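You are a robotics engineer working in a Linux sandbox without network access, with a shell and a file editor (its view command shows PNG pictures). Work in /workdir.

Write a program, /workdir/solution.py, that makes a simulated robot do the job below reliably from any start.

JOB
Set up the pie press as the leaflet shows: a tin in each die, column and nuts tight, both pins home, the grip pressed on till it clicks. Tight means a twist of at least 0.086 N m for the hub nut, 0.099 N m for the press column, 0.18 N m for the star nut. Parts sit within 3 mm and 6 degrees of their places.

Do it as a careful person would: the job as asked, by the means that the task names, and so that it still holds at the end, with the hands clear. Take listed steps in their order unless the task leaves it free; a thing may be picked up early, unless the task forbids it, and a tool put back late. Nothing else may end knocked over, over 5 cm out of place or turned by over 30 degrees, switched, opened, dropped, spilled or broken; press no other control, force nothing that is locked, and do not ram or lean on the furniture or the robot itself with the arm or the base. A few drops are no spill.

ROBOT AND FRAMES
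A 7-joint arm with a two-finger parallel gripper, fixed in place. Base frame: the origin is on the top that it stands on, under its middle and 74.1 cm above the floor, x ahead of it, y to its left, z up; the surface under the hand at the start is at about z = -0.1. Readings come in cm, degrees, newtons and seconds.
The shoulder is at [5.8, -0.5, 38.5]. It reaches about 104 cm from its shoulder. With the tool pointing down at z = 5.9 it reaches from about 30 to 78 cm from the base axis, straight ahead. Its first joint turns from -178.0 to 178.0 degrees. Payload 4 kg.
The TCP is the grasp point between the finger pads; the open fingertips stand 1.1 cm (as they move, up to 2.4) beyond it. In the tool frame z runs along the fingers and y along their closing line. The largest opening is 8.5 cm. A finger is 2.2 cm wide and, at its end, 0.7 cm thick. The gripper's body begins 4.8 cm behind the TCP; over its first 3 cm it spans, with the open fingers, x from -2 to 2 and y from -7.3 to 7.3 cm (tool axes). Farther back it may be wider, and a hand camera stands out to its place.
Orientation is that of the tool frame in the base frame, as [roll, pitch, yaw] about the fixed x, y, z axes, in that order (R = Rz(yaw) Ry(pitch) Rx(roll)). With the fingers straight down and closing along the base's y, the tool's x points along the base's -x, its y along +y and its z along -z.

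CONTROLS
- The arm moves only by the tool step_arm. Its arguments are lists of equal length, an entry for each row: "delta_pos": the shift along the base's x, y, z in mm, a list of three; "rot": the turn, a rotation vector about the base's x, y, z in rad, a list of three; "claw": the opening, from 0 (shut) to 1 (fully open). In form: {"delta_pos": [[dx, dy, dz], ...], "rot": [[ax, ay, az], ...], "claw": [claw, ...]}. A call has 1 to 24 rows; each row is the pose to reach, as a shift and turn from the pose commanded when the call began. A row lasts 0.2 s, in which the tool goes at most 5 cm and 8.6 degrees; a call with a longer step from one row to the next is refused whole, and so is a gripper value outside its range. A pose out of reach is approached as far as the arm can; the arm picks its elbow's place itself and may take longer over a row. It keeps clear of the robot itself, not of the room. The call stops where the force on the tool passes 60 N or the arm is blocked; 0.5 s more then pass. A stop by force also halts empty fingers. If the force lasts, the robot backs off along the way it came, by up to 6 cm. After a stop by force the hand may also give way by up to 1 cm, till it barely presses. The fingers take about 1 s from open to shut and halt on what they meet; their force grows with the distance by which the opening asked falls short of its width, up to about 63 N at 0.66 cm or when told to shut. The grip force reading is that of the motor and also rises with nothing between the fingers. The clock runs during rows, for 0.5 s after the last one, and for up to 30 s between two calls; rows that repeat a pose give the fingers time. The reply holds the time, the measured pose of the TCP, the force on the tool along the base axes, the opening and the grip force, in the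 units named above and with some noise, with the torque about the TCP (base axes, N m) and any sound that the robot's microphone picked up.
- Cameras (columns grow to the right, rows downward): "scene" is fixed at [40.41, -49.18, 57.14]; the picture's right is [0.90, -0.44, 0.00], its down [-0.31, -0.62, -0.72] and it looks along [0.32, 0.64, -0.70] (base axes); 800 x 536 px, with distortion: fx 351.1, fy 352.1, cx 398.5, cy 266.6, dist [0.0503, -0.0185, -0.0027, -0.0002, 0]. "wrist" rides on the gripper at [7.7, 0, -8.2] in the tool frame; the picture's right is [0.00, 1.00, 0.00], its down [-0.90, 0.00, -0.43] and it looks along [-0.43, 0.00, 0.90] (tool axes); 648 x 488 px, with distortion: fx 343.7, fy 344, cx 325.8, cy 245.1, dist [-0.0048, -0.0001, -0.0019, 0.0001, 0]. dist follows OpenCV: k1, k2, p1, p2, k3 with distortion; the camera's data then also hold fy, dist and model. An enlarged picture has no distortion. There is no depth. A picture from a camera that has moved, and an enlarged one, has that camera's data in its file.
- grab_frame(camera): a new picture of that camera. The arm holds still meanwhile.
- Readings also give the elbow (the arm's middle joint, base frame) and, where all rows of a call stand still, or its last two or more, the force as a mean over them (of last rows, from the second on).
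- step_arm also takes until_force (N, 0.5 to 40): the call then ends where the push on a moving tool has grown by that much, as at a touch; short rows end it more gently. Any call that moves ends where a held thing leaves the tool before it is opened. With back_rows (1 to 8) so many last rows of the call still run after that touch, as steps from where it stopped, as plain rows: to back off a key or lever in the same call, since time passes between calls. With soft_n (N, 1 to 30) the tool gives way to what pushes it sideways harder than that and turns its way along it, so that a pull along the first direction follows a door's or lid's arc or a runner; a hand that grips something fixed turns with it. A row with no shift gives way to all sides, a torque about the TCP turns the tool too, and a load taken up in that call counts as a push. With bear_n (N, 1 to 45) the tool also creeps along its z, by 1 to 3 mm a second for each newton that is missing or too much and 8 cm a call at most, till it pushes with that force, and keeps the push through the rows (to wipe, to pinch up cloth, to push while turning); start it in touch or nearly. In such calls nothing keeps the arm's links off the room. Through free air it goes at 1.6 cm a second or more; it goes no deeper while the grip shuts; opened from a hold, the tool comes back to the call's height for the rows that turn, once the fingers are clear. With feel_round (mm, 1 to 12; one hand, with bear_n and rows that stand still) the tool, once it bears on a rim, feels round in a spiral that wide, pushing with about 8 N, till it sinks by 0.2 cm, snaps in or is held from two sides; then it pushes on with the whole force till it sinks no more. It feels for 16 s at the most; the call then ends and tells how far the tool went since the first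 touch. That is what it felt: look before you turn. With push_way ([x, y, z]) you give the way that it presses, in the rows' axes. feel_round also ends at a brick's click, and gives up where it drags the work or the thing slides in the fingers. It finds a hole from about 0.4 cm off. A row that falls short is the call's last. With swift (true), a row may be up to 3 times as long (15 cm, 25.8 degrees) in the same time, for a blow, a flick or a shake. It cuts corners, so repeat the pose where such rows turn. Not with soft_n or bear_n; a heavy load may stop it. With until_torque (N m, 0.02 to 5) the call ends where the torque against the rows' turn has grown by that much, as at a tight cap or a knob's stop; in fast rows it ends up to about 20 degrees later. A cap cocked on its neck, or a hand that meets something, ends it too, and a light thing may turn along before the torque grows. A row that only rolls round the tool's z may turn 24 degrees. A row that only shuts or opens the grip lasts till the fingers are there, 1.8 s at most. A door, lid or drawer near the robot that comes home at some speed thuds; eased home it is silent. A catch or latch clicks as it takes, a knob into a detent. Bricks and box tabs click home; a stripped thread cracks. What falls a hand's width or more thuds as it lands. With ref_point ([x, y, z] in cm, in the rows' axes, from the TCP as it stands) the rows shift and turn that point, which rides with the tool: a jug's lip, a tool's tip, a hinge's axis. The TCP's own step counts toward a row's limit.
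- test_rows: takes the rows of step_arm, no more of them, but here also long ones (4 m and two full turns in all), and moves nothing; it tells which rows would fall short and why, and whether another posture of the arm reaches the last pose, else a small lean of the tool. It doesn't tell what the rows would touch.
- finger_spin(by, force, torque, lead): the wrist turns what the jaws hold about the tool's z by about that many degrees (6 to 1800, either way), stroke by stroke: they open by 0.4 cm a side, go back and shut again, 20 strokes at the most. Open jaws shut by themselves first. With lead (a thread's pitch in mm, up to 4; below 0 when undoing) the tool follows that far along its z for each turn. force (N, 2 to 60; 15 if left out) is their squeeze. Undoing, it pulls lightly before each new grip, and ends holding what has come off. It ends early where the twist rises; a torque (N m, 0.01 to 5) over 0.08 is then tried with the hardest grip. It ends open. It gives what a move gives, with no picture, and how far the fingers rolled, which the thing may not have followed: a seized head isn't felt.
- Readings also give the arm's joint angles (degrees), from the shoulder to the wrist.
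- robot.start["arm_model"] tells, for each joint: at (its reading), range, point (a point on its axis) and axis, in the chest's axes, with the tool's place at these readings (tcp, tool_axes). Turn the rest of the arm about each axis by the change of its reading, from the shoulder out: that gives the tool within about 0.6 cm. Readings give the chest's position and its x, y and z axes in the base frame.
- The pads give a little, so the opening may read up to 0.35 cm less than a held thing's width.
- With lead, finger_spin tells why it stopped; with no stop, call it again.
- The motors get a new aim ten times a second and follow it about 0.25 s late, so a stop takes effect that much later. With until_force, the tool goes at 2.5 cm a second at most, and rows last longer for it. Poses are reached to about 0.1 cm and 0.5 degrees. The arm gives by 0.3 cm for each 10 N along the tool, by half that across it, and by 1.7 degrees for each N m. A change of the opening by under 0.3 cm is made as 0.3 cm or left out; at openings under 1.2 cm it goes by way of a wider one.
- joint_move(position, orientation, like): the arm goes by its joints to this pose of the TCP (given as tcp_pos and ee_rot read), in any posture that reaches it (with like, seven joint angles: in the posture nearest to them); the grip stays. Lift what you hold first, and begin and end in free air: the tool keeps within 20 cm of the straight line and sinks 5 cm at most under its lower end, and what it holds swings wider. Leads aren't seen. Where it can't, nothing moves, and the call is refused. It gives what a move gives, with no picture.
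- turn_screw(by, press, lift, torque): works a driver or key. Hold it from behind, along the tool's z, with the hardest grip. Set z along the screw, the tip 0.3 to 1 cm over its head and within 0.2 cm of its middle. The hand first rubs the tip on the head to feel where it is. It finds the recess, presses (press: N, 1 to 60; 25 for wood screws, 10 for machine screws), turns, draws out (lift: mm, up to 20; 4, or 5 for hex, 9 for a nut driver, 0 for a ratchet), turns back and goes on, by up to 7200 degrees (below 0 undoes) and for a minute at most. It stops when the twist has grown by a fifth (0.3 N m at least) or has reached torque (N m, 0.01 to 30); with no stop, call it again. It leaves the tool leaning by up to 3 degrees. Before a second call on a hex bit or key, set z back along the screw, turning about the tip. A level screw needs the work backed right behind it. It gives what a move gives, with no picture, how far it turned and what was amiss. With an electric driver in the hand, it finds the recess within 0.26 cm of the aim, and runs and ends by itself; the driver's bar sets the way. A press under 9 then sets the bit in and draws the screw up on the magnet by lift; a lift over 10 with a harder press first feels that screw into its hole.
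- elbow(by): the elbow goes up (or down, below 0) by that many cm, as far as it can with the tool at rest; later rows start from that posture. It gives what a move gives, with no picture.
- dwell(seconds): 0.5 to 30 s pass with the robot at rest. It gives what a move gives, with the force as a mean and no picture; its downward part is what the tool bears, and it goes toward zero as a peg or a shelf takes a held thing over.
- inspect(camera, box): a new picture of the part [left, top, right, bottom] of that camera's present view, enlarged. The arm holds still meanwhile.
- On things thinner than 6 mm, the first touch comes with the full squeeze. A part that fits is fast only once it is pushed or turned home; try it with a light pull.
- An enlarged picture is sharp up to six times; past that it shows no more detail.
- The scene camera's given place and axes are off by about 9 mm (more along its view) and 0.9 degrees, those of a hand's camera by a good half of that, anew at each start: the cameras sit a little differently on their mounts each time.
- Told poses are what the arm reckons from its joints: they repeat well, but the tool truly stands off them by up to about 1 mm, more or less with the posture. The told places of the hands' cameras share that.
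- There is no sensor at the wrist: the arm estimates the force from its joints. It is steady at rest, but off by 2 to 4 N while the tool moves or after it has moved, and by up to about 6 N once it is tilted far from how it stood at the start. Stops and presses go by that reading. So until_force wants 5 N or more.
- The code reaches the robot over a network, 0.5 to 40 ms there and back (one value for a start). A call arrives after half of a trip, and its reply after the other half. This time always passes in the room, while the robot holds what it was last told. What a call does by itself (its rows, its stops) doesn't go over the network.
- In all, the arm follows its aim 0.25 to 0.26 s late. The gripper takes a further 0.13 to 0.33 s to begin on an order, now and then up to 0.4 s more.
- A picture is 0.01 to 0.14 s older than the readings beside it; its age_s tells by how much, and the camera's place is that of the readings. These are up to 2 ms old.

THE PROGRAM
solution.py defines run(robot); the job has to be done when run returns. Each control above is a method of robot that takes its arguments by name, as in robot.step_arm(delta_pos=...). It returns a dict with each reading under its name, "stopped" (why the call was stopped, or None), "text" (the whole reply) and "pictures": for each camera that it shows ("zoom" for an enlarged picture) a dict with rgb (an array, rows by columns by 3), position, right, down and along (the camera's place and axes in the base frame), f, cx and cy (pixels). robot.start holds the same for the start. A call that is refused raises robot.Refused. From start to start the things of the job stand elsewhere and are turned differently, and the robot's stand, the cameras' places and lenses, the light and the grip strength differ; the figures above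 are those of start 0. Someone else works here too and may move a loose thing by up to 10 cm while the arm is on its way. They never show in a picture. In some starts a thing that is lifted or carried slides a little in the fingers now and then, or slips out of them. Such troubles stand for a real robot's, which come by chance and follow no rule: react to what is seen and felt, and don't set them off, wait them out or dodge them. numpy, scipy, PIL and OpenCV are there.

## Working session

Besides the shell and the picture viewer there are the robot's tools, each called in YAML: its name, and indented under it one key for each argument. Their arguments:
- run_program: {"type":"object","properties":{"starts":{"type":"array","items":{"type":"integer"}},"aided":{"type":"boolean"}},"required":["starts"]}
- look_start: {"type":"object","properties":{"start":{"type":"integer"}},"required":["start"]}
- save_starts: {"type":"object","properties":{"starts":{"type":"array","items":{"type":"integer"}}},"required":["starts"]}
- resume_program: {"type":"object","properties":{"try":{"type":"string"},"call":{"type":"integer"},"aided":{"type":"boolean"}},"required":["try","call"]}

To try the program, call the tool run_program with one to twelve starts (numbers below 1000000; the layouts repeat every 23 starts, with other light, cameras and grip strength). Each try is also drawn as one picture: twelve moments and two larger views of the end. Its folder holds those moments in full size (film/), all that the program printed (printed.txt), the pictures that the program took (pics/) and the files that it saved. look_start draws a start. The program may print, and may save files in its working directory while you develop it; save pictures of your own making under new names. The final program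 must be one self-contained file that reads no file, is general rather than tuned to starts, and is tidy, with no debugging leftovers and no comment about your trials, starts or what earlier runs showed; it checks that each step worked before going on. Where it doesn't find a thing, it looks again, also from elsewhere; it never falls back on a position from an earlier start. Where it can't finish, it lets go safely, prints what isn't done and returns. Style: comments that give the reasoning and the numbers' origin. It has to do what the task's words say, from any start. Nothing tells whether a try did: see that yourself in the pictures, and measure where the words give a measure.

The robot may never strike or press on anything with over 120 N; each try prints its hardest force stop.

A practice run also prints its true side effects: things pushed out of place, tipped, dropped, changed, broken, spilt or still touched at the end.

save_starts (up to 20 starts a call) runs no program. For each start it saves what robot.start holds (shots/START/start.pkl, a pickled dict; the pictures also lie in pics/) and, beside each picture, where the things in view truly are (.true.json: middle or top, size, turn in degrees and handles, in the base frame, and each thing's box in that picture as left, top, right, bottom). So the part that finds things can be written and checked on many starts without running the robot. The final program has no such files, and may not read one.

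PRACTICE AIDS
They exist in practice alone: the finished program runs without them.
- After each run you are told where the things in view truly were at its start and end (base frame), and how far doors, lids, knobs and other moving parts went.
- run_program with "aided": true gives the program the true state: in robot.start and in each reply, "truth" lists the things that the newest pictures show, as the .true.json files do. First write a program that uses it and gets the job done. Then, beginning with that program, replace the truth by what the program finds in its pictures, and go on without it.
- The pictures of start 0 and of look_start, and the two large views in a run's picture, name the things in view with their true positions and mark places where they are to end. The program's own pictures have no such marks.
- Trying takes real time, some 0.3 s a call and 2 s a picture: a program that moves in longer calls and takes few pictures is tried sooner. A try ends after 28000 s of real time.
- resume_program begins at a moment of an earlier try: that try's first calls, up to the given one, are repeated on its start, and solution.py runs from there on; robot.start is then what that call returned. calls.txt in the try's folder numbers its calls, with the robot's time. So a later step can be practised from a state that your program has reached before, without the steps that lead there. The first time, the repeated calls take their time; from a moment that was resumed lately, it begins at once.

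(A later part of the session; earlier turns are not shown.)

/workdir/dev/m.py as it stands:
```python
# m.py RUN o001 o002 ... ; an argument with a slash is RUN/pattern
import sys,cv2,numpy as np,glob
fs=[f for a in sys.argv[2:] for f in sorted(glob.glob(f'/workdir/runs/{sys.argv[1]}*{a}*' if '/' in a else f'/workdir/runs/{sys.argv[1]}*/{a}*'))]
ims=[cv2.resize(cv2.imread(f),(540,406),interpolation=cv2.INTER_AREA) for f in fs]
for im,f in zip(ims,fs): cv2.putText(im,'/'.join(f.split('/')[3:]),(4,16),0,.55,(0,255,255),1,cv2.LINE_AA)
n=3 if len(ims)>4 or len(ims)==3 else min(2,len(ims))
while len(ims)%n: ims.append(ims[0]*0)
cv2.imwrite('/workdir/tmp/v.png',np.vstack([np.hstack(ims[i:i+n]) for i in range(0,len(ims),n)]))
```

run_program:
  starts: [172,173,174,175,176,177,178,179,180,181]
  aided: true

```text
start 172: the program ran to its end; ended at 2968 s after 1030 calls; force stops 0; side effects: none; picture: runs/039_start172/film.png
truly, at the start (base frame, cm): thrust washer middle [70.8, -26.9, 2.4], turned 129.0 degrees; turntable middle [79.3, -40.0, 4.0], turned 129.0 degrees; index pin middle [64.7, 7.2, 3.7], turned 129.0 degrees; pie die middle [97.4, -33.8, 2.8], turned 129.0 degrees; pie tin middle [49.2, 27.5, 2.5], turned 129.0 degrees; pie die middle [91.8, -26.8, 2.8], turned 129.0 degrees; pie tin middle [54.8, 20.4, 2.5], turned 129.0 degrees; pie die middle [86.2, -19.7, 2.8], turned 129.0 degrees; pie tin middle [60.4, 13.4, 2.5], turned 129.0 degrees; pie die middle [76.8, -20.8, 2.8], turned 129.0 degrees; pie tin middle [42.5, 22.2, 2.5], turned 129.0 degrees; column sleeve middle [39.7, 0.1, 4.5], turned 129.0 degrees; press punch middle [35.9, 16.9, 6.3], turned 129.0 degrees; press head middle [37.8, 8.2, 4.6], turned 129.0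 degrees; press lever middle [52.8, 0.3, 2.9], turned 129.0 degrees; pivot pin middle [49.4, 15.2, 3.0], turned 19.0 degrees
truly, at the end (base frame, cm): turntable middle [63.4, -11.1, 5.3], turned -142.0 degrees; index pin middle [64.2, -4.2, 4.2], turned 93.0 degrees; pie die middle [60.0, -7.0, 5.0], turned 123.0 degrees; pie tin middle [67.6, -7.8, 5.9], turned 102.0 degrees; pie die middle [67.6, -7.7, 5.0], turned 65.0 degrees; pie tin middle [66.7, -15.3, 5.9], turned 71.0 degrees; pie die middle [66.8, -15.4, 5.0], turned 93.0 degrees; pie tin middle [59.2, -14.5, 5.9], turned 92.0 degrees; pie die middle [59.2, -14.5, 5.0], turned 57.0 degrees; pie tin middle [60.0, -7.0, 5.9], turned -163.0 degrees; column sleeve middle [54.1, -18.5, 7.1], turned 121.0 degrees; press punch middle [38.5, 10.8, 5.5], turned 160.0 degrees; press head middle [38.5, 6.2, 4.6], turned 107.0 degrees; press lever middle [52.8, 0.3, 2.9], turned 129.0 degrees; pivot pin middle [49.5, 15.2, 3.0], turned 37.0 degrees; hub nut middle [63.3, -11.1, 8.0], turned -160.0 degrees
Setback at the column: the column is not in the fingers.
Setback at the sleeve: the sleeve is not in the fingers.
Setback at the washer: the washer is not in the fingers.
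Setback at the turntable: the turntable is not in the fingers.
Setback at the hub nut: the hub nut is not in the fingers.
Setback at the index pin: the index pin is not in the fingers.
Setback at the die 4: the die 4 is not in the fingers.
Setback at the tin 2: the tin 2 is not in the fingers.
Setback at the tin 4: the tin 4 is not in the fingers.
Setback at the tin 4: the tin 4 sits askew.
Setback at the punch: the punch is not in the fingers.
Stopped: . Not fitted: punch, head, lever, star nut, pivot pin, grip.

start 173: the program ran to its end; ended at 5383 s after 2109 calls; force stops 0; side effects: none; picture: runs/039_start173/film.png
truly, at the start (base frame, cm): thrust washer middle [72.9, -22.3, 2.2], turned 133.0 degrees; turntable middle [82.3, -34.7, 3.8], turned 133.0 degrees; index pin middle [64.5, 11.3, 3.5], turned 133.0 degrees; pie die middle [99.9, -27.3, 2.6], turned 133.0 degrees; pie tin middle [47.6, 30.5, 2.3], turned 133.0 degrees; pie die middle [93.9, -20.7, 2.6], turned 133.0 degrees; pie tin middle [53.7, 23.8, 2.3], turned 133.0 degrees; pie die middle [87.8, -14.1, 2.6], turned 133.0 degrees; pie tin middle [59.8, 17.2, 2.3], turned 133.0 degrees; pie die middle [78.5, -15.8, 2.6], turned 133.0 degrees; pie tin middle [41.3, 24.7, 2.3], turned 133.0 degrees; column sleeve middle [40.0, 2.5, 4.3], turned 133.0 degrees; press punch middle [35.1, 19.0, 6.0], turned 133.0 degrees; press head middle [37.6, 10.4, 4.4], turned 133.0 degrees; press lever middle [53.1, 3.7, 2.7], turned 133.0 degrees; pivot pin middle [48.6, 18.2, 2.8], turned 23.0 degrees
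truly, at the end (base frame, cm): turntable middle [64.3, -7.1, 5.1], turned 133.0 degrees; index pin middle [68.7, -3.5, 3.8], turned 20.0 degrees; pie die middle [99.9, -27.3, 2.6], turned 133.0 degrees; pie tin middle [47.6, 30.5, 2.3], turned 133.0 degrees; pie die middle [93.9, -20.7, 2.6], turned 133.0 degrees; pie tin middle [53.7, 23.8, 2.3], turned 133.0 degrees; pie die middle [87.8, -14.1, 2.6], turned 133.0 degrees; pie tin middle [59.8, 17.2, 2.3], turned 133.0 degrees; pie die middle [78.5, -15.8, 2.6], turned 133.0 degrees; pie tin middle [41.3, 24.7, 2.3], turned 133.0 degrees; column sleeve middle [55.7, -15.0, 6.9], turned 121.0 degrees; press punch middle [35.1, 19.0, 6.0], turned 133.0 degrees; press head middle [37.6, 10.4, 4.4], turned 133.0 degrees; press lever middle [53.1, 3.7, 2.7], turned 133.0 degrees; pivot pin middle [48.5, 18.2, 2.8], turned 44.0 degrees; hub nut middle [64.4, -7.1, 7.8], turned 179.0 degrees
Setback at the column: the column is not in the fingers.
Setback at the column: the fingers met something on the way to the column.
Setback at the sleeve: the sleeve is not in the fingers.
Setback at the washer: the washer is not in the fingers.
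Setback at the turntable: the turntable is not in the fingers.
Setback at the hub nut: the hub nut is not in the fingers.
Setback at the index pin: the index pin is not in the fingers.
Setback at the index pin: the index pin is not to be found.
Setback at the index pin: the index pin is not to be found.
Setback at the index pin: the index pin is not to be found.
Setback at the index pin: the index pin is not to be found.
Setback at the index pin: the index pin is not to be found.
Stopped: . Not fitted: index pin, die 1, die 2, die 3, die 4, tin 1, tin 2, tin 3, tin 4, punch, head, lever, star nut, pivot pin, grip.

start 174: the program ran to its end; ended at 2741 s after 1271 calls; force stops 0; side effects: none; picture: runs/039_start174/film.png
truly, at the start (base frame, cm): thrust washer middle [72.1, -21.2, 1.5], turned 134.0 degrees; turntable middle [81.8, -33.4, 3.1], turned 134.0 degrees; index pin middle [62.7, 12.2, 2.9], turned 134.0 degrees; pie die middle [99.3, -25.5, 1.9], turned 134.0 degrees; pie tin middle [45.3, 30.8, 1.7], turned 134.0 degrees; pie die middle [93.0, -19.0, 1.9], turned 134.0 degrees; pie tin middle [51.6, 24.4, 1.7], turned 134.0 degrees; pie die middle [86.7, -12.6, 1.9], turned 134.0 degrees; pie tin middle [57.8, 17.9, 1.7], turned 134.0 degrees; pie die middle [77.5, -14.6, 1.9], turned 134.0 degrees; pie tin middle [39.2, 24.9, 1.7], turned 134.0 degrees; column sleeve middle [38.5, 2.6, 3.7], turned 134.0 degrees; press punch middle [33.1, 19.0, 5.4], turned 134.0 degrees; press head middle [35.8, 10.5, 3.8], turned 134.0 degrees; press lever middle [51.6, 4.2, 2.1], turned 134.0 degrees; pivot pin middle [46.7, 18.6, 2.2], turned 24.0 degrees
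truly, at the end (base frame, cm): turntable middle [63.2, -6.2, 4.4], turned 135.0 degrees; index pin middle [63.2, 0.7, 3.4], turned 135.0 degrees; pie die middle [59.3, -2.4, 4.1], turned 127.0 degrees; pie tin middle [66.9, -2.3, 5.1], turned 108.0 degrees; pie die middle [66.9, -2.4, 4.2], turned 75.0 degrees; pie tin middle [67.0, -10.0, 5.1], turned 68.0 degrees; pie die middle [67.0, -10.0, 4.1], turned 81.0 degrees; pie tin middle [59.4, -10.1, 5.0], turned 103.0 degrees; pie die middle [59.4, -10.1, 4.1], turned 66.0 degrees; pie tin middle [59.2, -2.4, 5.1], turned 76.0 degrees; column sleeve middle [54.7, -14.4, 6.3], turned 116.0 degrees; press punch middle [59.3, -10.0, 8.9], turned 115.0 degrees; press head middle [56.9, -12.3, 12.5], turned 134.0 degrees; press lever middle [59.5, -9.8, 14.4], turned 134.0 degrees; pivot pin middle [56.7, -11.9, 14.6], turned 44.0 degrees; hub nut middle [63.2, -6.2, 7.2], turned 155.0 degrees
Setback at the die 2: the die 2 is not in the fingers.
Setback at the die 4: the die 4 is not in the fingers.
Setback at the tin 2: the tin 2 is not in the fingers.
Setback at the punch: the punch is not in the fingers.
Setback at the head: the head is not in the fingers.
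Setback at the head: the head is not in the fingers.
Setback at the lever: the lever is not in the fingers.
Setback at the lever: the lever does not go in.
Setback at the star nut: the star nut is not in the fingers.
Setback at the pivot pin: the pivot pin is not in the fingers.
Setback at the grip: the grip is not in the fingers.
Setback at the grip: the index pin is out of its place.
Setback at the index pin: the tin 2 is out of its place.
Setback at the tin 2: the tin 3 is out of its place.
Setback at the tin 2: the tin 4 is out of its place.
Setback at the tin 4: the tin 2 is out of its place.
Setback at the tin 2: the tin 3 is out of its place.
The pie press is set up.

start 175: the program ran to its end; ended at 5172 s after 1968 calls; force stops 0; side effects: none; picture: runs/039_start175/film.png
truly, at the start (base frame, cm): thrust washer middle [70.0, -21.3, 2.1], turned 133.0 degrees; turntable middle [79.5, -33.6, 3.7], turned 133.0 degrees; index pin middle [61.3, 12.3, 3.5], turned 133.0 degrees; pie die middle [97.1, -26.1, 2.5], turned 133.0 degrees; pie tin middle [44.3, 31.3, 2.3], turned 133.0 degrees; pie die middle [91.0, -19.6, 2.5], turned 133.0 degrees; pie tin middle [50.4, 24.7, 2.3], turned 133.0 degrees; pie die middle [84.8, -13.0, 2.5], turned 133.0 degrees; pie tin middle [56.6, 18.1, 2.3], turned 133.0 degrees; pie die middle [75.6, -14.8, 2.5], turned 133.0 degrees; pie tin middle [38.1, 25.5, 2.3], turned 133.0 degrees; column sleeve middle [36.9, 3.2, 4.2], turned 133.0 degrees; press punch middle [31.8, 19.7, 6.0], turned 133.0 degrees; press head middle [34.4, 11.1, 4.4], turned 133.0 degrees; press lever middle [50.0, 4.5, 2.7], turned 133.0 degrees; pivot pin middle [45.4, 19.1, 2.8], turned 23.0 degrees
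truly, at the end (base frame, cm): turntable middle [61.4, -6.1, 5.0], turned 142.0 degrees; index pin middle [57.3, -2.8, 3.7], turned -130.0 degrees; pie die middle [97.1, -26.1, 2.5], turned 133.0 degrees; pie tin middle [44.3, 31.3, 2.3], turned 133.0 degrees; pie die middle [91.0, -19.6, 2.5], turned 133.0 degrees; pie tin middle [50.4, 24.7, 2.3], turned 133.0 degrees; pie die middle [84.8, -13.0, 2.5], turned 133.0 degrees; pie tin middle [56.6, 18.1, 2.3], turned 133.0 degrees; pie die middle [75.6, -14.8, 2.5], turned 133.0 degrees; pie tin middle [38.1, 25.5, 2.3], turned 133.0 degrees; column sleeve middle [52.7, -14.2, 6.8], turned 152.0 degrees; press punch middle [31.8, 19.7, 6.0], turned 133.0 degrees; press head middle [34.4, 11.1, 4.4], turned 133.0 degrees; press lever middle [50.0, 4.5, 2.7], turned 133.0 degrees; pivot pin middle [45.3, 19.0, 2.7], turned 44.0 degrees; hub nut middle [61.4, -6.1, 7.7], turned 144.0 degrees
Setback at the column: the column is not in the fingers.
Setback at the sleeve: the sleeve is not in the fingers.
Setback at the washer: the washer is not in the fingers.
Setback at the turntable: the turntable is not in the fingers.
Setback at the hub nut: the hub nut is not in the fingers.
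Setback at the index pin: the index pin is not in the fingers.
Setback at the index pin: the index pin is not to be found.
Setback at the index pin: the index pin is not to be found.
Setback at the index pin: the index pin is not to be found.
Setback at the index pin: the index pin is not to be found.
Setback at the index pin: the index pin is not to be found.
Stopped: . Not fitted: index pin, die 1, die 2, die 3, die 4, tin 1, tin 2, tin 3, tin 4, punch, head, lever, star nut, pivot pin, grip.

start 176: the program ran to its end; ended at 1994 s after 864 calls; force stops 0; side effects: none; picture: runs/039_start176/film.png
truly, at the start (base frame, cm): thrust washer middle [72.6, -18.1, 1.9], turned 136.0 degrees; turntable middle [82.7, -29.9, 3.5], turned 136.0 degrees; index pin middle [62.2, 15.0, 3.3], turned 136.0 degrees; pie die middle [99.9, -21.5, 2.3], turned 136.0 degrees; pie tin middle [44.2, 33.1, 2.1], turned 136.0 degrees; pie die middle [93.4, -15.3, 2.3], turned 136.0 degrees; pie tin middle [50.7, 26.9, 2.1], turned 136.0 degrees; pie die middle [86.9, -9.0, 2.3], turned 136.0 degrees; pie tin middle [57.1, 20.6, 2.1], turned 136.0 degrees; pie die middle [77.8, -11.3, 2.3], turned 136.0 degrees; pie tin middle [38.3, 27.0, 2.1], turned 136.0 degrees; column sleeve middle [38.3, 4.8, 4.1], turned 136.0 degrees; press punch middle [32.4, 20.9, 5.8], turned 136.0 degrees; press head middle [35.4, 12.5, 4.2], turned 136.0 degrees; press lever middle [51.3, 6.7, 2.5], turned 136.0 degrees; pivot pin middle [46.0, 21.0, 2.6], turned 26.0 degrees
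truly, at the end (base frame, cm): turntable middle [63.2, -3.4, 4.8], turned 135.0 degrees; index pin middle [63.1, 3.7, 3.8], turned 135.0 degrees; pie die middle [59.4, 0.4, 4.5], turned 136.0 degrees; pie tin middle [66.9, 0.5, 5.5], turned 108.0 degrees; pie die middle [67.0, 0.5, 4.5], turned 76.0 degrees; pie tin middle [67.0, -7.2, 5.5], turned 82.0 degrees; pie die middle [67.0, -7.1, 4.5], turned 94.0 degrees; pie tin middle [59.4, -7.2, 5.4], turned 95.0 degrees; pie die middle [59.4, -7.1, 4.5], turned 76.0 degrees; pie tin middle [59.4, 0.4, 5.5], turned 74.0 degrees; column sleeve middle [55.0, -11.8, 6.7], turned 119.0 degrees; press punch middle [59.4, -7.3, 9.3], turned 103.0 degrees; press head middle [57.1, -9.6, 13.0], turned 136.0 degrees; press lever middle [59.6, -7.0, 14.9], turned 136.0 degrees; pivot pin middle [56.9, -9.2, 15.0], turned 46.0 degrees; hub nut middle [63.2, -3.3, 7.6], turned 147.0 degrees
Setback at the punch: the punch is not in the fingers.
Setback at the head: the head is not in the fingers.
Setback at the lever: the lever is not in the fingers.
Setback at the star nut: the star nut is not in the fingers.
Setback at the pivot pin: the pivot pin is not in the fingers.
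Setback at the grip: the grip is not in the fingers.
Setback at the grip: the index pin is out of its place.
The pie press is set up.

start 177: the program ran to its end; ended at 1734 s after 777 calls; force stops 0; side effects: none; picture: runs/039_start177/film.png
truly, at the start (base frame, cm): thrust washer middle [69.8, -23.8, 1.8], turned 132.0 degrees; turntable middle [79.1, -36.3, 3.4], turned 132.0 degrees; index pin middle [61.6, 9.9, 3.1], turned 132.0 degrees; pie die middle [96.8, -29.0, 2.2], turned 132.0 degrees; pie tin middle [44.9, 29.1, 1.9], turned 132.0 degrees; pie die middle [90.8, -22.4, 2.2], turned 132.0 degrees; pie tin middle [50.9, 22.5, 1.9], turned 132.0 degrees; pie die middle [84.7, -15.7, 2.2], turned 132.0 degrees; pie tin middle [56.9, 15.8, 1.9], turned 132.0 degrees; pie die middle [75.5, -17.4, 2.2], turned 132.0 degrees; pie tin middle [38.6, 23.4, 1.9], turned 132.0 degrees; column sleeve middle [37.1, 1.2, 3.9], turned 132.0 degrees; press punch middle [32.3, 17.7, 5.7], turned 132.0 degrees; press head middle [34.7, 9.1, 4.0], turned 132.0 degrees; press lever middle [50.2, 2.3, 2.3], turned 132.0 degrees; pivot pin middle [45.8, 16.9, 2.4], turned 22.0 degrees
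truly, at the end (base frame, cm): turntable middle [61.4, -8.5, 4.7], turned 132.0 degrees; index pin middle [61.8, -1.6, 3.6], turned 138.0 degrees; pie die middle [57.8, -4.6, 4.4], turned 130.0 degrees; pie tin middle [65.4, -4.9, 5.4], turned 96.0 degrees; pie die middle [65.4, -4.9, 4.4], turned 60.0 degrees; pie tin middle [65.0, -12.5, 5.3], turned 79.0 degrees; pie die middle [65.0, -12.5, 4.4], turned 95.0 degrees; pie tin middle [57.4, -12.1, 5.3], turned 100.0 degrees; pie die middle [57.4, -12.1, 4.3], turned 67.0 degrees; pie tin middle [57.7, -4.6, 5.3], turned 75.0 degrees; column sleeve middle [52.6, -16.4, 6.5], turned 115.0 degrees; press punch middle [57.4, -12.1, 9.2], turned 92.0 degrees; press head middle [54.9, -14.4, 12.8], turned 132.0 degrees; press lever middle [57.6, -11.9, 14.7], turned 132.0 degrees; pivot pin middle [54.8, -13.9, 14.8], turned -138.0 degrees; hub nut middle [61.4, -8.5, 7.4], turned 158.0 degrees
Setback at the die 3: the die 3 is not in the fingers.
Setback at the grip: the index pin is out of its place.
Setback at the index pin: the tin 2 is out of its place.
Setback at the tin 2: the tin 2 is out of its place.
The pie press is set up.

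start 178: the program ran to its end; ended at 2098 s after 941 calls; force stops 0; side effects: none; picture: runs/039_start178/film.png
truly, at the start (base frame, cm): thrust washer middle [74.3, -14.1, 1.7], turned 138.0 degrees; turntable middle [84.9, -25.5, 3.3], turned 138.0 degrees; index pin middle [62.4, 18.5, 3.1], turned 138.0 degrees; pie die middle [101.7, -16.3, 2.1], turned 138.0 degrees; pie tin middle [43.6, 35.8, 1.9], turned 138.0 degrees; pie die middle [95.0, -10.3, 2.1], turned 138.0 degrees; pie tin middle [50.4, 29.8, 1.9], turned 138.0 degrees; pie die middle [88.2, -4.4, 2.1], turned 138.0 degrees; pie tin middle [57.1, 23.8, 1.9], turned 138.0 degrees; pie die middle [79.2, -7.1, 2.1], turned 138.0 degrees; pie tin middle [38.0, 29.4, 1.9], turned 138.0 degrees; column sleeve middle [39.0, 7.1, 3.9], turned 138.0 degrees; press punch middle [32.4, 23.0, 5.6], turned 138.0 degrees; press head middle [35.7, 14.8, 4.0], turned 138.0 degrees; press lever middle [51.9, 9.7, 2.3], turned 138.0 degrees; pivot pin middle [45.9, 23.7, 2.4], turned 29.0 degrees
truly, at the end (base frame, cm): turntable middle [64.2, 0.1, 4.6], turned 138.0 degrees; index pin middle [63.8, 7.1, 3.6], turned 140.0 degrees; pie die middle [60.2, 3.7, 4.3], turned 136.0 degrees; pie tin middle [67.8, 4.2, 5.3], turned 114.0 degrees; pie die middle [67.9, 4.1, 4.4], turned 71.0 degrees; pie tin middle [68.3, -3.4, 5.3], turned 82.0 degrees; pie die middle [68.2, -3.4, 4.3], turned 102.0 degrees; pie tin middle [60.6, -3.9, 5.2], turned 100.0 degrees; pie die middle [60.6, -3.8, 4.3], turned 58.0 degrees; pie tin middle [60.2, 3.8, 5.3], turned 81.0 degrees; column sleeve middle [56.4, -8.7, 6.5], turned 123.0 degrees; press punch middle [60.7, -3.9, 9.1], turned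 112.0 degrees; press head middle [58.4, -6.4, 12.7], turned 138.0 degrees; press lever middle [60.8, -3.7, 14.6], turned 138.0 degrees; pivot pin middle [58.2, -5.9, 14.8], turned 48.0 degrees; hub nut middle [64.2, 0.2, 7.4], turned 151.0 degrees
Setback at the punch: the punch is not in the fingers.
Setback at the head: the head is not in the fingers.
Setback at the lever: the lever is not in the fingers.
Setback at the lever: the hand did not arrive (out of reach).
Setback at the star nut: the star nut is not in the fingers.
Setback at the pivot pin: the pivot pin is not in the fingers.
Setback at the grip: the grip is not in the fingers.
Setback at the grip: the index pin is out of its place.
The pie press is set up.

start 179: the program ran to its end; ended at 1583 s after 681 calls; force stops 0; side effects: none; picture: runs/039_start179/film.png
truly, at the start (base frame, cm): thrust washer middle [69.8, -23.3, 1.6], turned 131.0 degrees; turntable middle [78.9, -35.9, 3.2], turned 131.0 degrees; index pin middle [62.2, 10.6, 2.9], turned 131.0 degrees; pie die middle [96.8, -28.9, 2.0], turned 131.0 degrees; pie tin middle [45.7, 30.1, 1.7], turned 131.0 degrees; pie die middle [90.8, -22.2, 2.0], turned 131.0 degrees; pie tin middle [51.7, 23.3, 1.7], turned 131.0 degrees; pie die middle [84.9, -15.4, 2.0], turned 131.0 degrees; pie tin middle [57.6, 16.5, 1.7], turned 131.0 degrees; pie die middle [75.6, -16.9, 2.0], turned 131.0 degrees; pie tin middle [39.3, 24.5, 1.7], turned 131.0 degrees; column sleeve middle [37.5, 2.3, 3.7], turned 131.0 degrees; press punch middle [32.9, 18.9, 5.4], turned 131.0 degrees; press head middle [35.2, 10.2, 3.8], turned 131.0 degrees; press lever middle [50.6, 3.1, 2.1], turned 131.0 degrees; pivot pin middle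 [46.5, 17.8, 2.2], turned 21.0 degrees
truly, at the end (base frame, cm): turntable middle [61.6, -7.9, 4.4], turned 131.0 degrees; index pin middle [62.2, -0.9, 3.4], turned 133.0 degrees; pie die middle [58.1, -3.8, 4.1], turned 128.0 degrees; pie tin middle [65.8, -4.3, 5.1], turned 105.0 degrees; pie die middle [65.8, -4.4, 4.2], turned 65.0 degrees; pie tin middle [65.1, -11.9, 5.1], turned 75.0 degrees; pie die middle [65.2, -11.9, 4.1], turned 95.0 degrees; pie tin middle [57.5, -11.4, 5.0], turned 94.0 degrees; pie die middle [57.6, -11.4, 4.1], turned 67.0 degrees; pie tin middle [58.2, -3.8, 5.1], turned 75.0 degrees; column sleeve middle [52.8, -15.6, 6.3], turned 118.0 degrees; press punch middle [57.6, -11.4, 8.9], turned 90.0 degrees; press head middle [55.1, -13.6, 12.6], turned 131.0 degrees; press lever middle [57.8, -11.2, 14.5], turned 131.0 degrees; pivot pin middle [54.9, -13.2, 14.6], turned -139.0 degrees; hub nut middle [61.7, -7.8, 7.2], turned 153.0 degrees
Setback at the grip: the index pin is out of its place.
The pie press is set up.

start 180: the program ran to its end; ended at 4164 s after 1711 calls; force stops 0; side effects: none; picture: runs/039_start180/film.png
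truly, at the start (base frame, cm): thrust washer middle [73.6, -12.0, 1.6], turned 140.0 degrees; turntable middle [84.4, -23.2, 3.2], turned 140.0 degrees; index pin middle [61.0, 20.3, 2.9], turned 140.0 degrees; pie die middle [101.0, -13.6, 2.0], turned 140.0 degrees; pie tin middle [41.9, 37.2, 1.7], turned 140.0 degrees; pie die middle [94.2, -7.8, 2.0], turned 140.0 degrees; pie tin middle [48.8, 31.4, 1.7], turned 140.0 degrees; pie die middle [87.3, -2.0, 2.0], turned 140.0 degrees; pie tin middle [55.6, 25.6, 1.7], turned 140.0 degrees; pie die middle [78.3, -4.9, 2.0], turned 140.0 degrees; pie tin middle [36.4, 30.8, 1.7], turned 140.0 degrees; column sleeve middle [37.9, 8.5, 3.7], turned 140.0 degrees; press punch middle [30.9, 24.3, 5.4], turned 140.0 degrees; press head middle [34.4, 16.1, 3.8], turned 140.0 degrees; press lever middle [50.7, 11.3, 2.1], turned 140.0 degrees; pivot pin middle [44.4, 25.2, 2.2], turned 30.0 degrees
truly, at the end (base frame, cm): turntable middle [63.2, 2.1, 4.4], turned 139.0 degrees; index pin middle [62.6, 9.1, 3.4], turned 133.0 degrees; pie die middle [59.1, 5.6, 4.1], turned 139.0 degrees; pie tin middle [66.8, 6.2, 5.2], turned 111.0 degrees; pie die middle [66.8, 6.1, 4.2], turned 70.0 degrees; pie tin middle [67.2, -1.5, 5.1], turned 66.0 degrees; pie die middle [67.2, -1.5, 4.2], turned 89.0 degrees; pie tin middle [59.6, -2.0, 5.0], turned 85.0 degrees; pie die middle [59.7, -2.0, 4.1], turned 67.0 degrees; pie tin middle [59.1, 5.6, 5.1], turned -151.0 degrees; column sleeve middle [55.6, -6.9, 6.3], turned -57.0 degrees; press punch middle [59.7, -2.1, 8.9], turned 111.0 degrees; press head middle [57.5, -4.6, 12.6], turned 140.0 degrees; press lever middle [59.8, -1.8, 14.5], turned 140.0 degrees; pivot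 pin middle [57.3, -4.2, 14.6], turned 50.0 degrees; hub nut middle [63.2, 2.1, 7.2], turned -121.0 degrees
Setback at the column: the column is not in the fingers.
Setback at the sleeve: the sleeve is not in the fingers.
Setback at the washer: the washer is not in the fingers.
Setback at the turntable: the turntable is not in the fingers.
Setback at the hub nut: the hub nut is not in the fingers.
Setback at the index pin: the index pin is not in the fingers.
Setback at the tin 2: the tin 2 is not in the fingers.
Setback at the tin 4: the tin 4 is not in the fingers.
Setback at the punch: the punch is not in the fingers.
Setback at the head: the head is not in the fingers.
Setback at the lever: the lever is not in the fingers.
Setback at the star nut: the star nut is not in the fingers.
Setback at the pivot pin: the pivot pin is not in the fingers.
Setback at the grip: the grip is not in the fingers.
Setback at the grip: the index pin is out of its place.
Setback at the index pin: the tin 2 is out of its place.
Setback at the tin 2: the tin 3 is out of its place.
Setback at the tin 2: the tin 4 is not to be found.
Stopped: . Not fitted: tin 2, tin 3, tin 4.

start 181: the program ran to its end; ended at 5103 s after 1907 calls; force stops 0; side effects: none; picture: runs/039_start181/film.png
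truly, at the start (base frame, cm): thrust washer middle [71.9, -16.5, 1.7], turned 137.0 degrees; turntable middle [82.3, -28.1, 3.3], turned 137.0 degrees; index pin middle [60.7, 16.4, 3.1], turned 137.0 degrees; pie die middle [99.2, -19.3, 2.1], turned 137.0 degrees; pie tin middle [42.3, 34.0, 1.9], turned 137.0 degrees; pie die middle [92.6, -13.2, 2.1], turned 137.0 degrees; pie tin middle [48.9, 27.9, 1.9], turned 137.0 degrees; pie die middle [86.0, -7.0, 2.1], turned 137.0 degrees; pie tin middle [55.5, 21.8, 1.9], turned 137.0 degrees; pie die middle [76.9, -9.5, 2.1], turned 137.0 degrees; pie tin middle [36.5, 27.8, 1.9], turned 137.0 degrees; column sleeve middle [37.0, 5.5, 3.9], turned 137.0 degrees; press punch middle [30.7, 21.5, 5.6], turned 137.0 degrees; press head middle [33.9, 13.2, 4.0], turned 137.0 degrees; press lever middle [50.0, 7.8, 2.3], turned 137.0 degrees; pivot pin middle [44.3, 21.9, 2.4], turned 27.0 degrees
truly, at the end (base frame, cm): turntable middle [62.1, -1.9, 4.6], turned 137.0 degrees; index pin middle [63.4, 0.7, 6.0], turned -104.0 degrees; pie die middle [99.2, -19.3, 2.1], turned 137.0 degrees; pie tin middle [42.3, 34.0, 1.9], turned 137.0 degrees; pie die middle [92.6, -13.2, 2.1], turned 137.0 degrees; pie tin middle [48.9, 27.9, 1.9], turned 137.0 degrees; pie die middle [86.0, -7.0, 2.1], turned 137.0 degrees; pie tin middle [55.5, 21.8, 1.9], turned 137.0 degrees; pie die middle [77.5, -10.0, 2.1], turned 137.0 degrees; pie tin middle [36.5, 27.8, 1.9], turned 137.0 degrees; column sleeve middle [54.1, -10.6, 6.5], turned 125.0 degrees; press punch middle [30.7, 21.5, 5.6], turned 137.0 degrees; press head middle [33.9, 13.2, 4.0], turned 137.0 degrees; press lever middle [50.0, 7.8, 2.3], turned 137.0 degrees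; pivot pin middle [44.3, 21.9, 2.4], turned 47.0 degrees; hub nut middle [62.1, -2.0, 7.4], turned -145.0 degrees
Setback at the column: the column is not in the fingers.
Setback at the sleeve: the sleeve is not in the fingers.
Setback at the washer: the washer is not in the fingers.
Setback at the turntable: the turntable is not in the fingers.
Setback at the turntable: the turntable is not in the fingers.
Setback at the hub nut: the hub nut is not in the fingers.
Setback at the index pin: the index pin is not in the fingers.
Setback at the index pin: the index pin is not to be found.
Setback at the index pin: the index pin is not to be found.
Setback at the index pin: the index pin is not in the fingers.
Setback at the index pin: the index pin is not in the fingers.
Stopped: . Not fitted: index pin, die 1, die 2, die 3, die 4, tin 1, tin 2, tin 3, tin 4, punch, head, lever, star nut, pivot pin, grip.
```

```bash
cd /workdir; for s in 177 180; do sed -n '/faking pin/,$p' runs/039_start$s/log.txt | grep "turntable\|tin 2\|PRINT" | cut -c1-190 | head -9; done; echo; grep -A22 "injected drop index pin" runs/039_start173/log.txt | cut -c1-170
```

```text
 s133 turntable [0.96] [ 0.02  0.02  0.02 -0.07 -0.    0.08] T[ 0.01 -0.07  0.02] tilt 0 yaw 132.0
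PRINT Setback at the grip: the index pin is out of its place.
 s148 turntable [0.88] [ 0.02 -0.    0.   -0.   -0.   -0.03] T[-0.   -0.06  0.02] tilt 0 yaw 132.0
 s153 turntable [0.9] [ 0.03 -0.    0.03 -0.28  0.    3.46] T[ 0.   -0.05  0.01] tilt 0 yaw 132.0
 visit tin 2
 s155 tin 2 [0.88] [-0.18 -0.19 -0.   -0.    0.   -0.14] T[ 0.03  0.04 -0.07] tilt 0 yaw 79.0
 s156 tin 2 [0.87] [-0.16 -0.22 -0.   -0.    0.   -0.23] T[ 0.07  0.04 -0.07] tilt 0 yaw 79.0
 s157 tin 2 [0.92] [-0.17 -0.26 -0.    0.    0.   -0.15] T[ 0.08  0.   -0.07] tilt 0 yaw 79.0
SEARCH tin 2 call 707 lost [-5.35 -0.32  2.76] ax[-0.  0.  1.]
 s222 turntable [0.95] [-0.01 -0.01  0.02  0.04  0.   -0.44] T[-0.01 -0.05 -0.09] tilt 1 yaw 139.0
PRINT Setback at the grip: the index pin is out of its place.
 s241 turntable [0.72, 0.95] [-0.01  0.02  0.    0.    0.   -0.03] WIDE [ 0.03  0.03  0.01 -0.27 -0.53  0.03] T[-0.04 -0.04 -0.11] tilt 1 yaw 139.0
 s246 turntable [0.83] [ 0.04 -0.02  0.01 -0.6  -0.    4.97] T[-0.06 -0.04 -0.08] tilt 1 yaw 139.0
 visit tin 2
 s248 tin 2 [0.83] [ 0.46 -0.28 -0.    0.    0.   -0.33] T[-0.05 -0.02 -0.02] tilt 1 yaw 111.0
 s249 tin 2 [0.92] [ 0.46 -0.32 -0.    0.    0.   -0.21] T[-0.03 -0.05 -0.02] tilt 1 yaw 111.0
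 s250 tin 2 [0.82, 0.88] [ 0.44 -0.3  -0.   -0.   -0.    0.58] WIDE [ 0.45 -0.32 -0.03 -0.88 -0.75  0.46] T[-0.03 -0.06  0.01] tilt 1 yaw 111.0
SEARCH tin 2 call 1143 lost [ 0.5  -5.38  2.8 ] ax[-0.    0.01  1.  ]

NOTE injected drop index pin row 5
PRINT Setback at the index pin: the index pin is not in the fingers.
LET GO call 371
  !call 376 joint_move {} [26.3, 28.6, 33.8, 79.2, -16.0, 77.0, 97.7] [24.71, 8.5, 75.2]
  !moved 379 index pin [-1.54 -5.8   1.4 ] 108 -143.0
 plate 0.97 [ 0.04  0.01 -0.01] 
=== state c380 call 380 t 990.5 real 1204
 HINTS68 [ 0. -6.  2.]0.65 [ 12. -12.  -1.]0.47
SEARCH index pin call 381 lost [ 4.94 -5.    5.92] ax[-0.  0.  1.]
  g69 [ 0.  -6.   1.8] [0.7  0.69 0.66 0.59] [-1.62 -5.77  1.32] ax[ 0.89 -0.38 -0.26] T[ 0.08 -0.03  0.08] tilt 108 yaw -143.0 cpu 2
  x70 0.69 T[ 0.1  -0.02  0.04] tilt 108 yaw -143.0 
 FOUND index pin [-1.64 -5.78  1.35] ax[ 0.88 -0.37 -0.31] T[ 0.1  -0.02  0.04] tilt 108 yaw -143.0
NOTE drag index pin [-1.64 -5.78  1.35] ax[ 0.88 -0.37 -0.31] call 385
 wipe [-0.66  2.1   0.  ] lean 0 went [-0.5   1.75 -0.12] [1.0, -1.2, 0.2] [0.0, 1.7, 7.4]
SEARCH index pin call 390 lost [-2.29 -3.68  1.35] ax[ 0.88 -0.37 -0.31]
  !call 394 joint_move {} [26.1, 28.4, 33.2, 79.2, -15.6, 76.9, 97.4] [24.58, 8.41, 75.3]
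  !moved 397 index pin [-2.51 -4.64  1.3 ] 107 -4.0
 plate 0.97 [ 0.03 -0.01 -0.02] 
=== state c398 call 398 t 1041.5 real 1264
 HINTS71 [-1. -4.  2.]0.84 [6. 2. 2.]0.66 [0. 7. 2.]0.61 [ 14. -12.   1.]0.55 [-10.   1.  -1.]0.52
  g72 [-1.  -4.   1.8] [0.54 0.53 0.52 0.52] [-1.91 -6.39  1.26] ax[0.41 0.88 0.22] T[-0.6   1.75  0.04] tilt 107 yaw -4.0 cpu 2
  x73 0.35 T[-0.6   1.72 -0.15] tilt 107 yaw -4.0 
  x74 0.35 T[ 0.59  0.58 -0.77] tilt 107 yaw -4.0 snapped
```

```bash
cd /workdir && grep -A14 "injected drop index pin" runs/039_start175/log.txt | cut -c1-170; echo;  sed -n '/injected drop index pin/,$p' runs/039_start181/log.txt | grep -v "^  g\|plate\|joint_move\|===\|LET GO\|elbow" | cut -c1-170 | head -50; echo; sed -n '/injected drop punch/,$p' runs/039_start172/log.txt | cut -c1-170 | head -40
```

```text
NOTE injected drop index pin row 4
PRINT Setback at the index pin: the index pin is not in the fingers.
LET GO call 410
  !call 415 joint_move {} [25.4, 28.5, 32.3, 79.0, -15.3, 76.9, 97.2] [24.71, 8.11, 75.3]
  !moved 418 index pin [6.31 1.19 1.31] 105 177.0
 plate 0.95 [ 0.01 -0.04 -0.02] 
=== state c419 call 419 t 1055.7 real 1261
 HINTS80 [4. 1. 2.]0.74 [ 10. -12.  -1.]0.50 [-38.  39.  -3.]0.22 [-27.  27.  -3.]0.20 [-33.  27.  -3.]0.16
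SEARCH index pin call 420 lost [ 4.93 -4.93  5.88] ax[-0.  0.  1.]
  g81 [4.  1.  1.8] [0.66 0.65 0.54 0.54] [6.37 1.07 1.98] ax[-0.95  0.07 -0.3 ] T[-0.05  0.12 -0.67] tilt 105 yaw 177.0 cpu 3
  x82 0.55 T[ 0.07 -0.01  0.06] tilt 105 yaw 177.0 
  x83 0.18 T[ 1.2  -1.39  0.31] tilt 105 yaw 177.0 
  g84 [ 10.   -12.    -1.25] [0.58 0.56 0.48 0.47] [ 12.37 -13.32   4.  ] ax[ 0.42  0.72 -0.55] T[-6.06 14.52 -2.69] tilt 105 yaw 177.0 cpu 3
  x85 0.19 T[-6.76 14.21 -0.18] tilt 105 yaw 177.0 
  x86 0.24 T[-7.16 13.68  0.55] tilt 105 yaw 177.0 

NOTE injected drop index pin row 5
PRINT Setback at the index pin: the index pin is not in the fingers.
  !moved 410 index pin [ 0.83 -2.83  3.42] 180 -104.0
 HINTS79 [-0. -4.  2.]0.77 [ 11. -13.  -1.]0.52 [-54.  25.  -3.]0.19 [-48.  23.  -3.]0.10 [-42.  40.  -3.]0.06
SEARCH index pin call 412 lost [ 4.99 -4.93  5.86] ax[-0.  0.  1.]
  x81 0.36 T[ 0.13 -1.28 -0.97] tilt 180 yaw -104.0 
  x82 0.36 T[-0.02  0.51  1.86] tilt 180 yaw -104.0 
  x84 0.3 T[-12.31  10.2    2.19] tilt 180 yaw -104.0 
  x85 0.16 T[-6.57  6.58  4.9 ] tilt 180 yaw -104.0 
  x87 0.33 T[-0.51 -1.4  -2.14] tilt 180 yaw -104.0 
  x88 0.34 T[-0.08  0.48 -3.13] tilt 180 yaw -104.0 
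  x90 0.37 T[-0.34  0.38 -3.25] tilt 180 yaw -104.0 
  x91 0.26 T[-0.4  -1.65 -1.8 ] tilt 180 yaw -104.0 
  x93 0.24 T[ 42.56 -21.61   6.64] tilt 180 yaw -104.0 
  x95 0.27 T[ 0.34 -1.22 -1.43] tilt 180 yaw -104.0 
  x96 0.24 T[-0.28 -1.58 -2.02] tilt 180 yaw -104.0 
  x98 0.42 T[-12.7    9.76   2.68] tilt 180 yaw -104.0 
  x99 0.25 T[-12.37   9.4    2.86] tilt 180 yaw -104.0 
  x101 0.17 T[-6.57  6.59  4.48] tilt 180 yaw -104.0 
  x102 0.25 T[-12.55  10.31   1.29] tilt 180 yaw -104.0 
  x104 0.3 T[-14.6   -0.31   3.48] tilt 180 yaw -104.0 
  x105 0.44 T[-14.85  -1.76   3.91] tilt 180 yaw -104.0 
  x107 0.23 T[ 2.26 -2.19 -4.21] tilt 180 yaw -104.0 
  x108 0.27 T[ 1.52 -1.42 -0.54] tilt 180 yaw -104.0 
  x110 0.27 T[-0.05 -0.74 -1.16] tilt 180 yaw -104.0 
  x111 0.23 T[-12.67   9.6    3.14] tilt 180 yaw -104.0 
  x113 0.33 T[-0.84  7.08  2.51] tilt 180 yaw -104.0 snapped
  x114 0.06 T[3.51 6.37 4.89] tilt 180 yaw -104.0 
  x116 0.17 T[ 0.33 -2.3  -0.9 ] tilt 180 yaw -104.0 
  x117 0.26 T[ 0.09 -1.45 -0.39] tilt 180 yaw -104.0 
  x120 0.35 T[ -0.27 -17.41   1.92] tilt 180 yaw -104.0 snapped
  x121 0.35 T[ -0.31 -17.93   3.71] tilt 180 yaw -104.0 
  x123 0.33 T[-14.66  -1.94   4.27] tilt 180 yaw -104.0 
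  x124 0.3 T[-27.99   3.28   4.35] tilt 180 yaw -104.0 
  x126 0.25 T[17.91  2.04  3.89] tilt 180 yaw -104.0 
  x127 0.27 T[10.39  5.    5.72] tilt 180 yaw -104.0 
  x129 0.22 T[-12.58   9.73   3.16] tilt 180 yaw -104.0 
  x130 0.4 T[-7.2  15.89  6.59] tilt 180 yaw -104.0 
  x132 0.3 T[ 0.61 -0.07 -0.88] tilt 180 yaw -104.0 
  x133 0.45 T[-1.41  0.26  1.9 ] tilt 180 yaw -104.0 
  x135 0.53 T[-12.57   9.71   2.95] tilt 180 yaw -104.0 
 FOUND index pin [ 13.4  -12.55   0.47] ax[-0.57 -0.15 -0.81] T[-12.57   9.71   2.95] tilt 180 yaw -104.0
NOTE drag index pin [ 13.4  -12.55   0.47] ax[-0.57 -0.15 -0.81] call 547
 wipe [-2.15 -0.47  0.  ] lean 0 went [-1.88 -0.65 -0.83] [-0.1, 0.0, 1.1] [-5.7, 2.9, 7.5]
SEARCH index pin call 553 lost [ 11.25 -13.02   0.47] ax[-0.57 -0.15 -0.81]
 HINTS136 [-0. -4.  2.]0.76 [ 11. -13.  -1.]0.52 [-34.  37.  -3.]0.20 [-54.  25.  -3.]0.16 [-40.  39.  -3.]0.15
  x138 0.39 T[ 0.12 -1.26 -1.13] tilt 180 yaw -104.0 
  x139 0.31 T[ 1.47 -2.72 -4.02] tilt 180 yaw -104.0 
  x141 0.44 T[-12.61   9.72   2.43] tilt 180 yaw -104.0 
  x142 0.3 T[-12.41  10.21   2.1 ] tilt 180 yaw -104.0 

NOTE injected drop punch row 3
PRINT Setback at the punch: the punch is not in the fingers.
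LET GO call 819
  !call 824 joint_move {} [26.9, 28.5, 34.3, 79.5, -15.9, 76.6, 97.7] [24.5, 8.6, 75.3]
  !moved 827 press punch [32.72  5.66  2.27] 52 160.0
  !moved 827 press head [29.13  8.53  1.37] 0 107.0
 plate 0.98 [ 0.03  0.02 -0.05] 
=== state c828 call 828 t 1710.7 real 2061
 HINTS158 [28.  7. -1.]0.96 [42.  4. -1.]0.87 [34. 10. -1.]0.88 [30.  8.  5.]0.78 [39.  4.  8.]0.87
SEARCH punch call 829 lost [29.34  4.2  11.2 ] ax[-0.    0.01  1.  ]
  g159 [28.    7.   -1.25] [0.49 0.49 0.4  0.39] [32.03  6.25  2.69] ax[-0.6   0.78  0.16] T[ 0.69 -0.59 -0.42] tilt 52 yaw 160.0 cpu 2
  x160 0.21 T[ 0.16 -1.    1.67] tilt 52 yaw 160.0 
  g161 [42.    4.   -1.25] [0.54 0.48 0.47 0.46] [33.15  5.28  3.37] ax[-0.75  0.58  0.32] T[-0.43  0.37 -1.1 ] tilt 52 yaw 160.0 cpu 2
  x162 0.34 T[ 0.5  -0.22  0.85] tilt 52 yaw 160.0 
  x163 0.31 T[-0.36  0.23 -1.16] tilt 52 yaw 160.0 
  g164 [29.34  4.2   0.  ] [0.46 0.46 0.45 0.44] [32.17  5.84  3.21] ax[-0.61  0.77  0.18] T[ 0.55 -0.19 -0.94] tilt 52 yaw 160.0 cpu 3
  x165 0.25 T[ 0.44 -0.75  0.46] tilt 52 yaw 160.0 
  x166 0.25 T[ 3.64  0.48 -8.67] tilt 52 yaw 160.0 
  g167 [34.   10.   -1.25] [0.59 0.46 0.43 0.43] [32.61  5.58  1.96] ax[-0.59  0.51  0.63] T[0.11 0.08 0.31] tilt 52 yaw 160.0 cpu 2
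  x168 0.63 T[0.09 0.03 0.04] tilt 52 yaw 160.0 
 FOUND punch [32.62  5.63  2.23] ax[-0.6   0.51  0.62] T[0.09 0.03 0.04] tilt 52 yaw 160.0
 visit head
 s169 head [0.14, 0.39] [ 0.05 -0.43  0.    0.    0.   -1.04] NONE [ 0.22 -0.76  0.04  0.3  -0.19  1.74] T[-1.87  0.54 -0.07] tilt 0 yaw 107.0
 s170 head [0.15, 0.39] [ 0.47 -0.27  0.    0.    0.    0.45] NONE [-0.17 -0.51 -0.03  7.04  7.46  0.69] T[-1.87  0.54 -0.07] tilt 0 yaw 107.0
 s171 head [0.18, 0.38] [ 0.33 -0.45  0.    0.    0.   -1.21] NONE [ 0.29 -0.6   0.21  5.18  0.75  0.21] T[-1.87  0.54 -0.07] tilt 0 yaw 107.0
SEARCH head call 862 lost [31.    7.99  1.44] ax[0. 0. 1.]
  !call 865 joint_move {} [27.2, 28.8, 35.2, 79.3, -16.6, 77.0, 98.1] [24.6, 8.8, 75.2]
 plate 0.98 [ 0.   -0.01 -0.04] 
=== state c869 call 869 t 1815.9 real 2159
 HINTS172 [28.  7. -1.]0.97 [34.  6.  1.]0.96 [42.  4. -1.]0.89 [32. 10.  5.]0.77 [26. 18. -3.]0.67
  g173 [28.    7.   -1.25] [0.63 0.36 0.36 0.36] [26.96 10.21  2.34] ax[-0.01 -0.86 -0.51] T[ 2.17 -1.67 -0.97] tilt 0 yaw 107.0 cpu 71
  x174 0.24 T[ 2.37 -2.39  0.25] tilt 0 yaw 107.0 
  g175 [34.    6.    0.62] [0.46 0.41 0.4  0.39] [28.05 12.69 -2.29] ax[-0.01  0.61 -0.79] T[ 1.08 -4.16  3.65] tilt 0 yaw 107.0 cpu 75
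  x176 0.19 T[ 1.07 -4.25  3.71] tilt 0 yaw 107.0 
  g177 [31.    7.99  0.  ] [0.46 0.44 0.38 0.37] [29.22  9.99  1.92] ax[ 0.02  0.45 -0.89] T[-0.09 -1.45 -0.55] tilt 0 yaw 107.0 cpu 76
  x178 0.22 T[-0.05 -1.73  1.36] tilt 0 yaw 107.0 
  g179 [42.    4.   -1.25] [0.45 0.45 0.43 0.43] [35.63  5.37  7.15] ax[ 0.47 -0.59 -0.65] T[-6.5   3.17 -5.79] tilt 0 yaw 107.0 cpu 74
  x180 0.22 T[-5.77  2.42 -4.53] tilt 0 yaw 107.0 
  x181 0.22 T[-5.83  1.75 -3.99] tilt 0 yaw 107.0 
  g182 [32.   10.    5.12] [0.42 0.39 0.39 0.38] cpu 72
```

```bash
cd /workdir && cat src/20_solids.py; python3 dev/m.py 039 173/o070 173/o072 175/o082 181/o080 172/o173 172/o177
```

```text
# ---------------------------------------------------------------------------
# Solids. Each gives the points of its edges as seen from an eye, with their
# tangents, and tells which points it hides from that eye.
# ---------------------------------------------------------------------------

SKIN = 0.012    # a sight line has to cut this deep into a solid to count as hidden


def line_points(a, b, gap):
    count = max(2, int(norm(b - a) / gap + 0.37))
    share = (np.arange(count)[:, None] + 0.5) / count
    return a + share * (b - a), np.tile(unit(b - a), (count, 1))


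def circle_points(radius, z, gap):
    count = max(16, int(2 * np.pi * radius / gap))
    angle = np.arange(count) * 2 * np.pi / count
    c, s = np.cos(angle), np.sin(angle)
    return np.c_[radius * c, radius * s, np.full(count, z)], np.c_[-s, c, np.zeros(count)]


class Lathe:
    """A turned solid. The profile lists (radius, height) anticlockwise: out along the bottom, up
    the outside, in along the top. Its corners listed in `soft` show no edge."""

    def __init__(self, profile, pose=np.eye(4), soft=()):
        self.profile, self.pose, self.soft = np.array(profile, float), pose, soft

    def edges(self, eye, gap):
        found = [circle_points(r, z, gap) for i, (r, z) in enumerate(self.profile)
                 if r > 0 and i not in self.soft]
        away, bearing = np.hypot(eye[0], eye[1]), np.arctan2(eye[1], eye[0])
        for (r0, z0), (r1, z1) in zip(self.profile, self.profile[1:]):
            if z1 - z0 < 0.25:
                continue
            # A cone's outline lies where its tangent plane passes through the eye.
            at_eye = r0 + (r1 - r0) * (eye[2] - z0) / (z1 - z0)
            if abs(at_eye) < away:
                for side in (-1, 1):
                    angle = bearing + side * np.arccos(at_eye / away)
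                    out = vec(np.cos(angle), np.sin(angle), 0)
                    found.append(line_points(r0 * out + z0 * Z, r1 * out + z1 * Z, gap))
        return found

    def surface(self, gap):
        rings = [self.profile]
        for a, b in zip(self.profile, self.profile[1:]):
            if norm(b - a) > 1.5 * gap:
                rings.append(line_points(a, b, gap)[0])
        return np.vstack([circle_points(r, z, gap)[0] for r, z in np.vstack(rings)])

    def hides(self, points, eye):
        ray = eye - points
        length = np.linalg.norm(ray, axis=1)
        ray /= length[:, None]
        (px, py, pz), (dx, dy, dz) = points.T, ray.T
        hidden = np.zeros(len(points), bool)
        for (r0, z0), (r1, z1) in zip(self.profile, np.roll(self.profile, -1, 0)):
            if abs(z1 - z0) < 1e-3:
                t = (z0 - pz) / np.where(abs(dz) < 1e-9, 1e-9, dz)
                r = np.hypot(px + t * dx, py + t * dy)
                hidden |= (t > 4 * SKIN) & (t < length) & (r > min(r0, r1)) & (r < max(r0, r1) - SKIN)
            elif max(r0, r1) > 0:
                slope = (r1 - r0) / (z1 - z0)
                r = r0 - SKIN * np.sign(z1 - z0) + slope * (pz - z0)
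                a = dx ** 2 + dy ** 2 - (slope * dz) ** 2 + 1e-12
                b = px * dx + py * dy - r * slope * dz
                root = b ** 2 - a * (px ** 2 + py ** 2 - r ** 2)
                for side in (-1, 1):
                    t = (side * np.sqrt(np.maximum(root, 0)) - b) / a
                    z = pz + t * dz
                    hidden |= (root > 0) & (t > 4 * SKIN) & (t < length) & (z > min(z0, z1)) & (z < max(z0, z1))
        return hidden


class Block:
    """A box between two corners; one that is not `sharp` only hides things."""

    def __init__(self, low, high, pose=np.eye(4), sharp=True):
        self.low, self.high = np.minimum(low, high).astype(float), np.maximum(low, high).astype(float)
        self.pose, self.sharp = pose, sharp

    def edges(self, eye, gap):
        found = []
        for axis in range(3) if self.sharp else ():
            for corner in ((0, 0, 0), (0, 0, 1), (0, 1, 0), (0, 1, 1)):
                a = np.where(np.roll(corner, axis), self.high, self.low)
                b = a.copy()
                b[axis] = self.high[axis]
                found.append(line_points(a, b, gap))
        return found

    def surface(self, gap):
        axes = [np.linspace(a, b, int((b - a) / gap) + 2) for a, b in zip(self.low, self.high)]
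        points = np.stack(np.meshgrid(*axes), -1).reshape(-1, 3)
        return points[((points == self.low) | (points == self.high)).any(1)]

    def hides(self, points, eye):
        ray = eye - points + 1e-9
        a, b = (self.low + SKIN - points) / ray, (self.high - SKIN - points) / ray
        enter, leave = np.minimum(a, b).max(1), np.maximum(a, b).min(1)
        return (enter < leave) & (leave > 0) & (leave < 1)


class Loop:
    """A closed line on a surface, such as a hole's mouth: a circle, or a wavy one with `lobes`."""

    def __init__(self, radius, pose, lobes=0, wave=0.0):
        self.radius, self.pose, self.lobes, self.wave = radius, pose, lobes, wave

    def edges(self, eye, gap):
        points = circle_points(self.radius, 0.0, gap)[0]
        angle = np.arctan2(points[:, 1], points[:, 0])
        points *= 1 + self.wave / self.radius * np.cos(self.lobes * angle)[:, None]
        tangents = np.roll(points, -1, 0) - np.roll(points, 1, 0)
        return [(points, tangents / np.linalg.norm(tangents, axis=1)[:, None])]

    def surface(self, gap):
        return self.edges(None, gap)[0][0]

    def hides(self, points, eye):
        return np.zeros(len(points), bool)


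def all_edges(shape, eye, gap):
    """Edge points and tangents of a shape (a list of solids), hidden or not, in its own frame."""
    points, tangents = [], []
    for solid in shape:
        for p, t in solid.edges(apply(inv(solid.pose), eye), gap):
            points.append(apply(solid.pose, p))
            tangents.append(t @ solid.pose[:3, :3].T)
    return np.vstack(points), np.vstack(tangents)


def surface_of(shape, gap=0.5):
    return np.vstack([apply(solid.pose, solid.surface(gap)) for solid in shape])


def hidden_by(bodies, points, eye):
    """Which of the points any of the bodies, pairs of shape and pose, hides from the eye."""
    hidden = np.zeros(len(points), bool)
    for shape, pose in bodies:
        for solid in shape:
            back = inv(pose @ solid.pose)
            left = np.flatnonzero(~hidden)
            hidden[left] = solid.hides(apply(back, points[left]), apply(back, eye))
    return hidden
```

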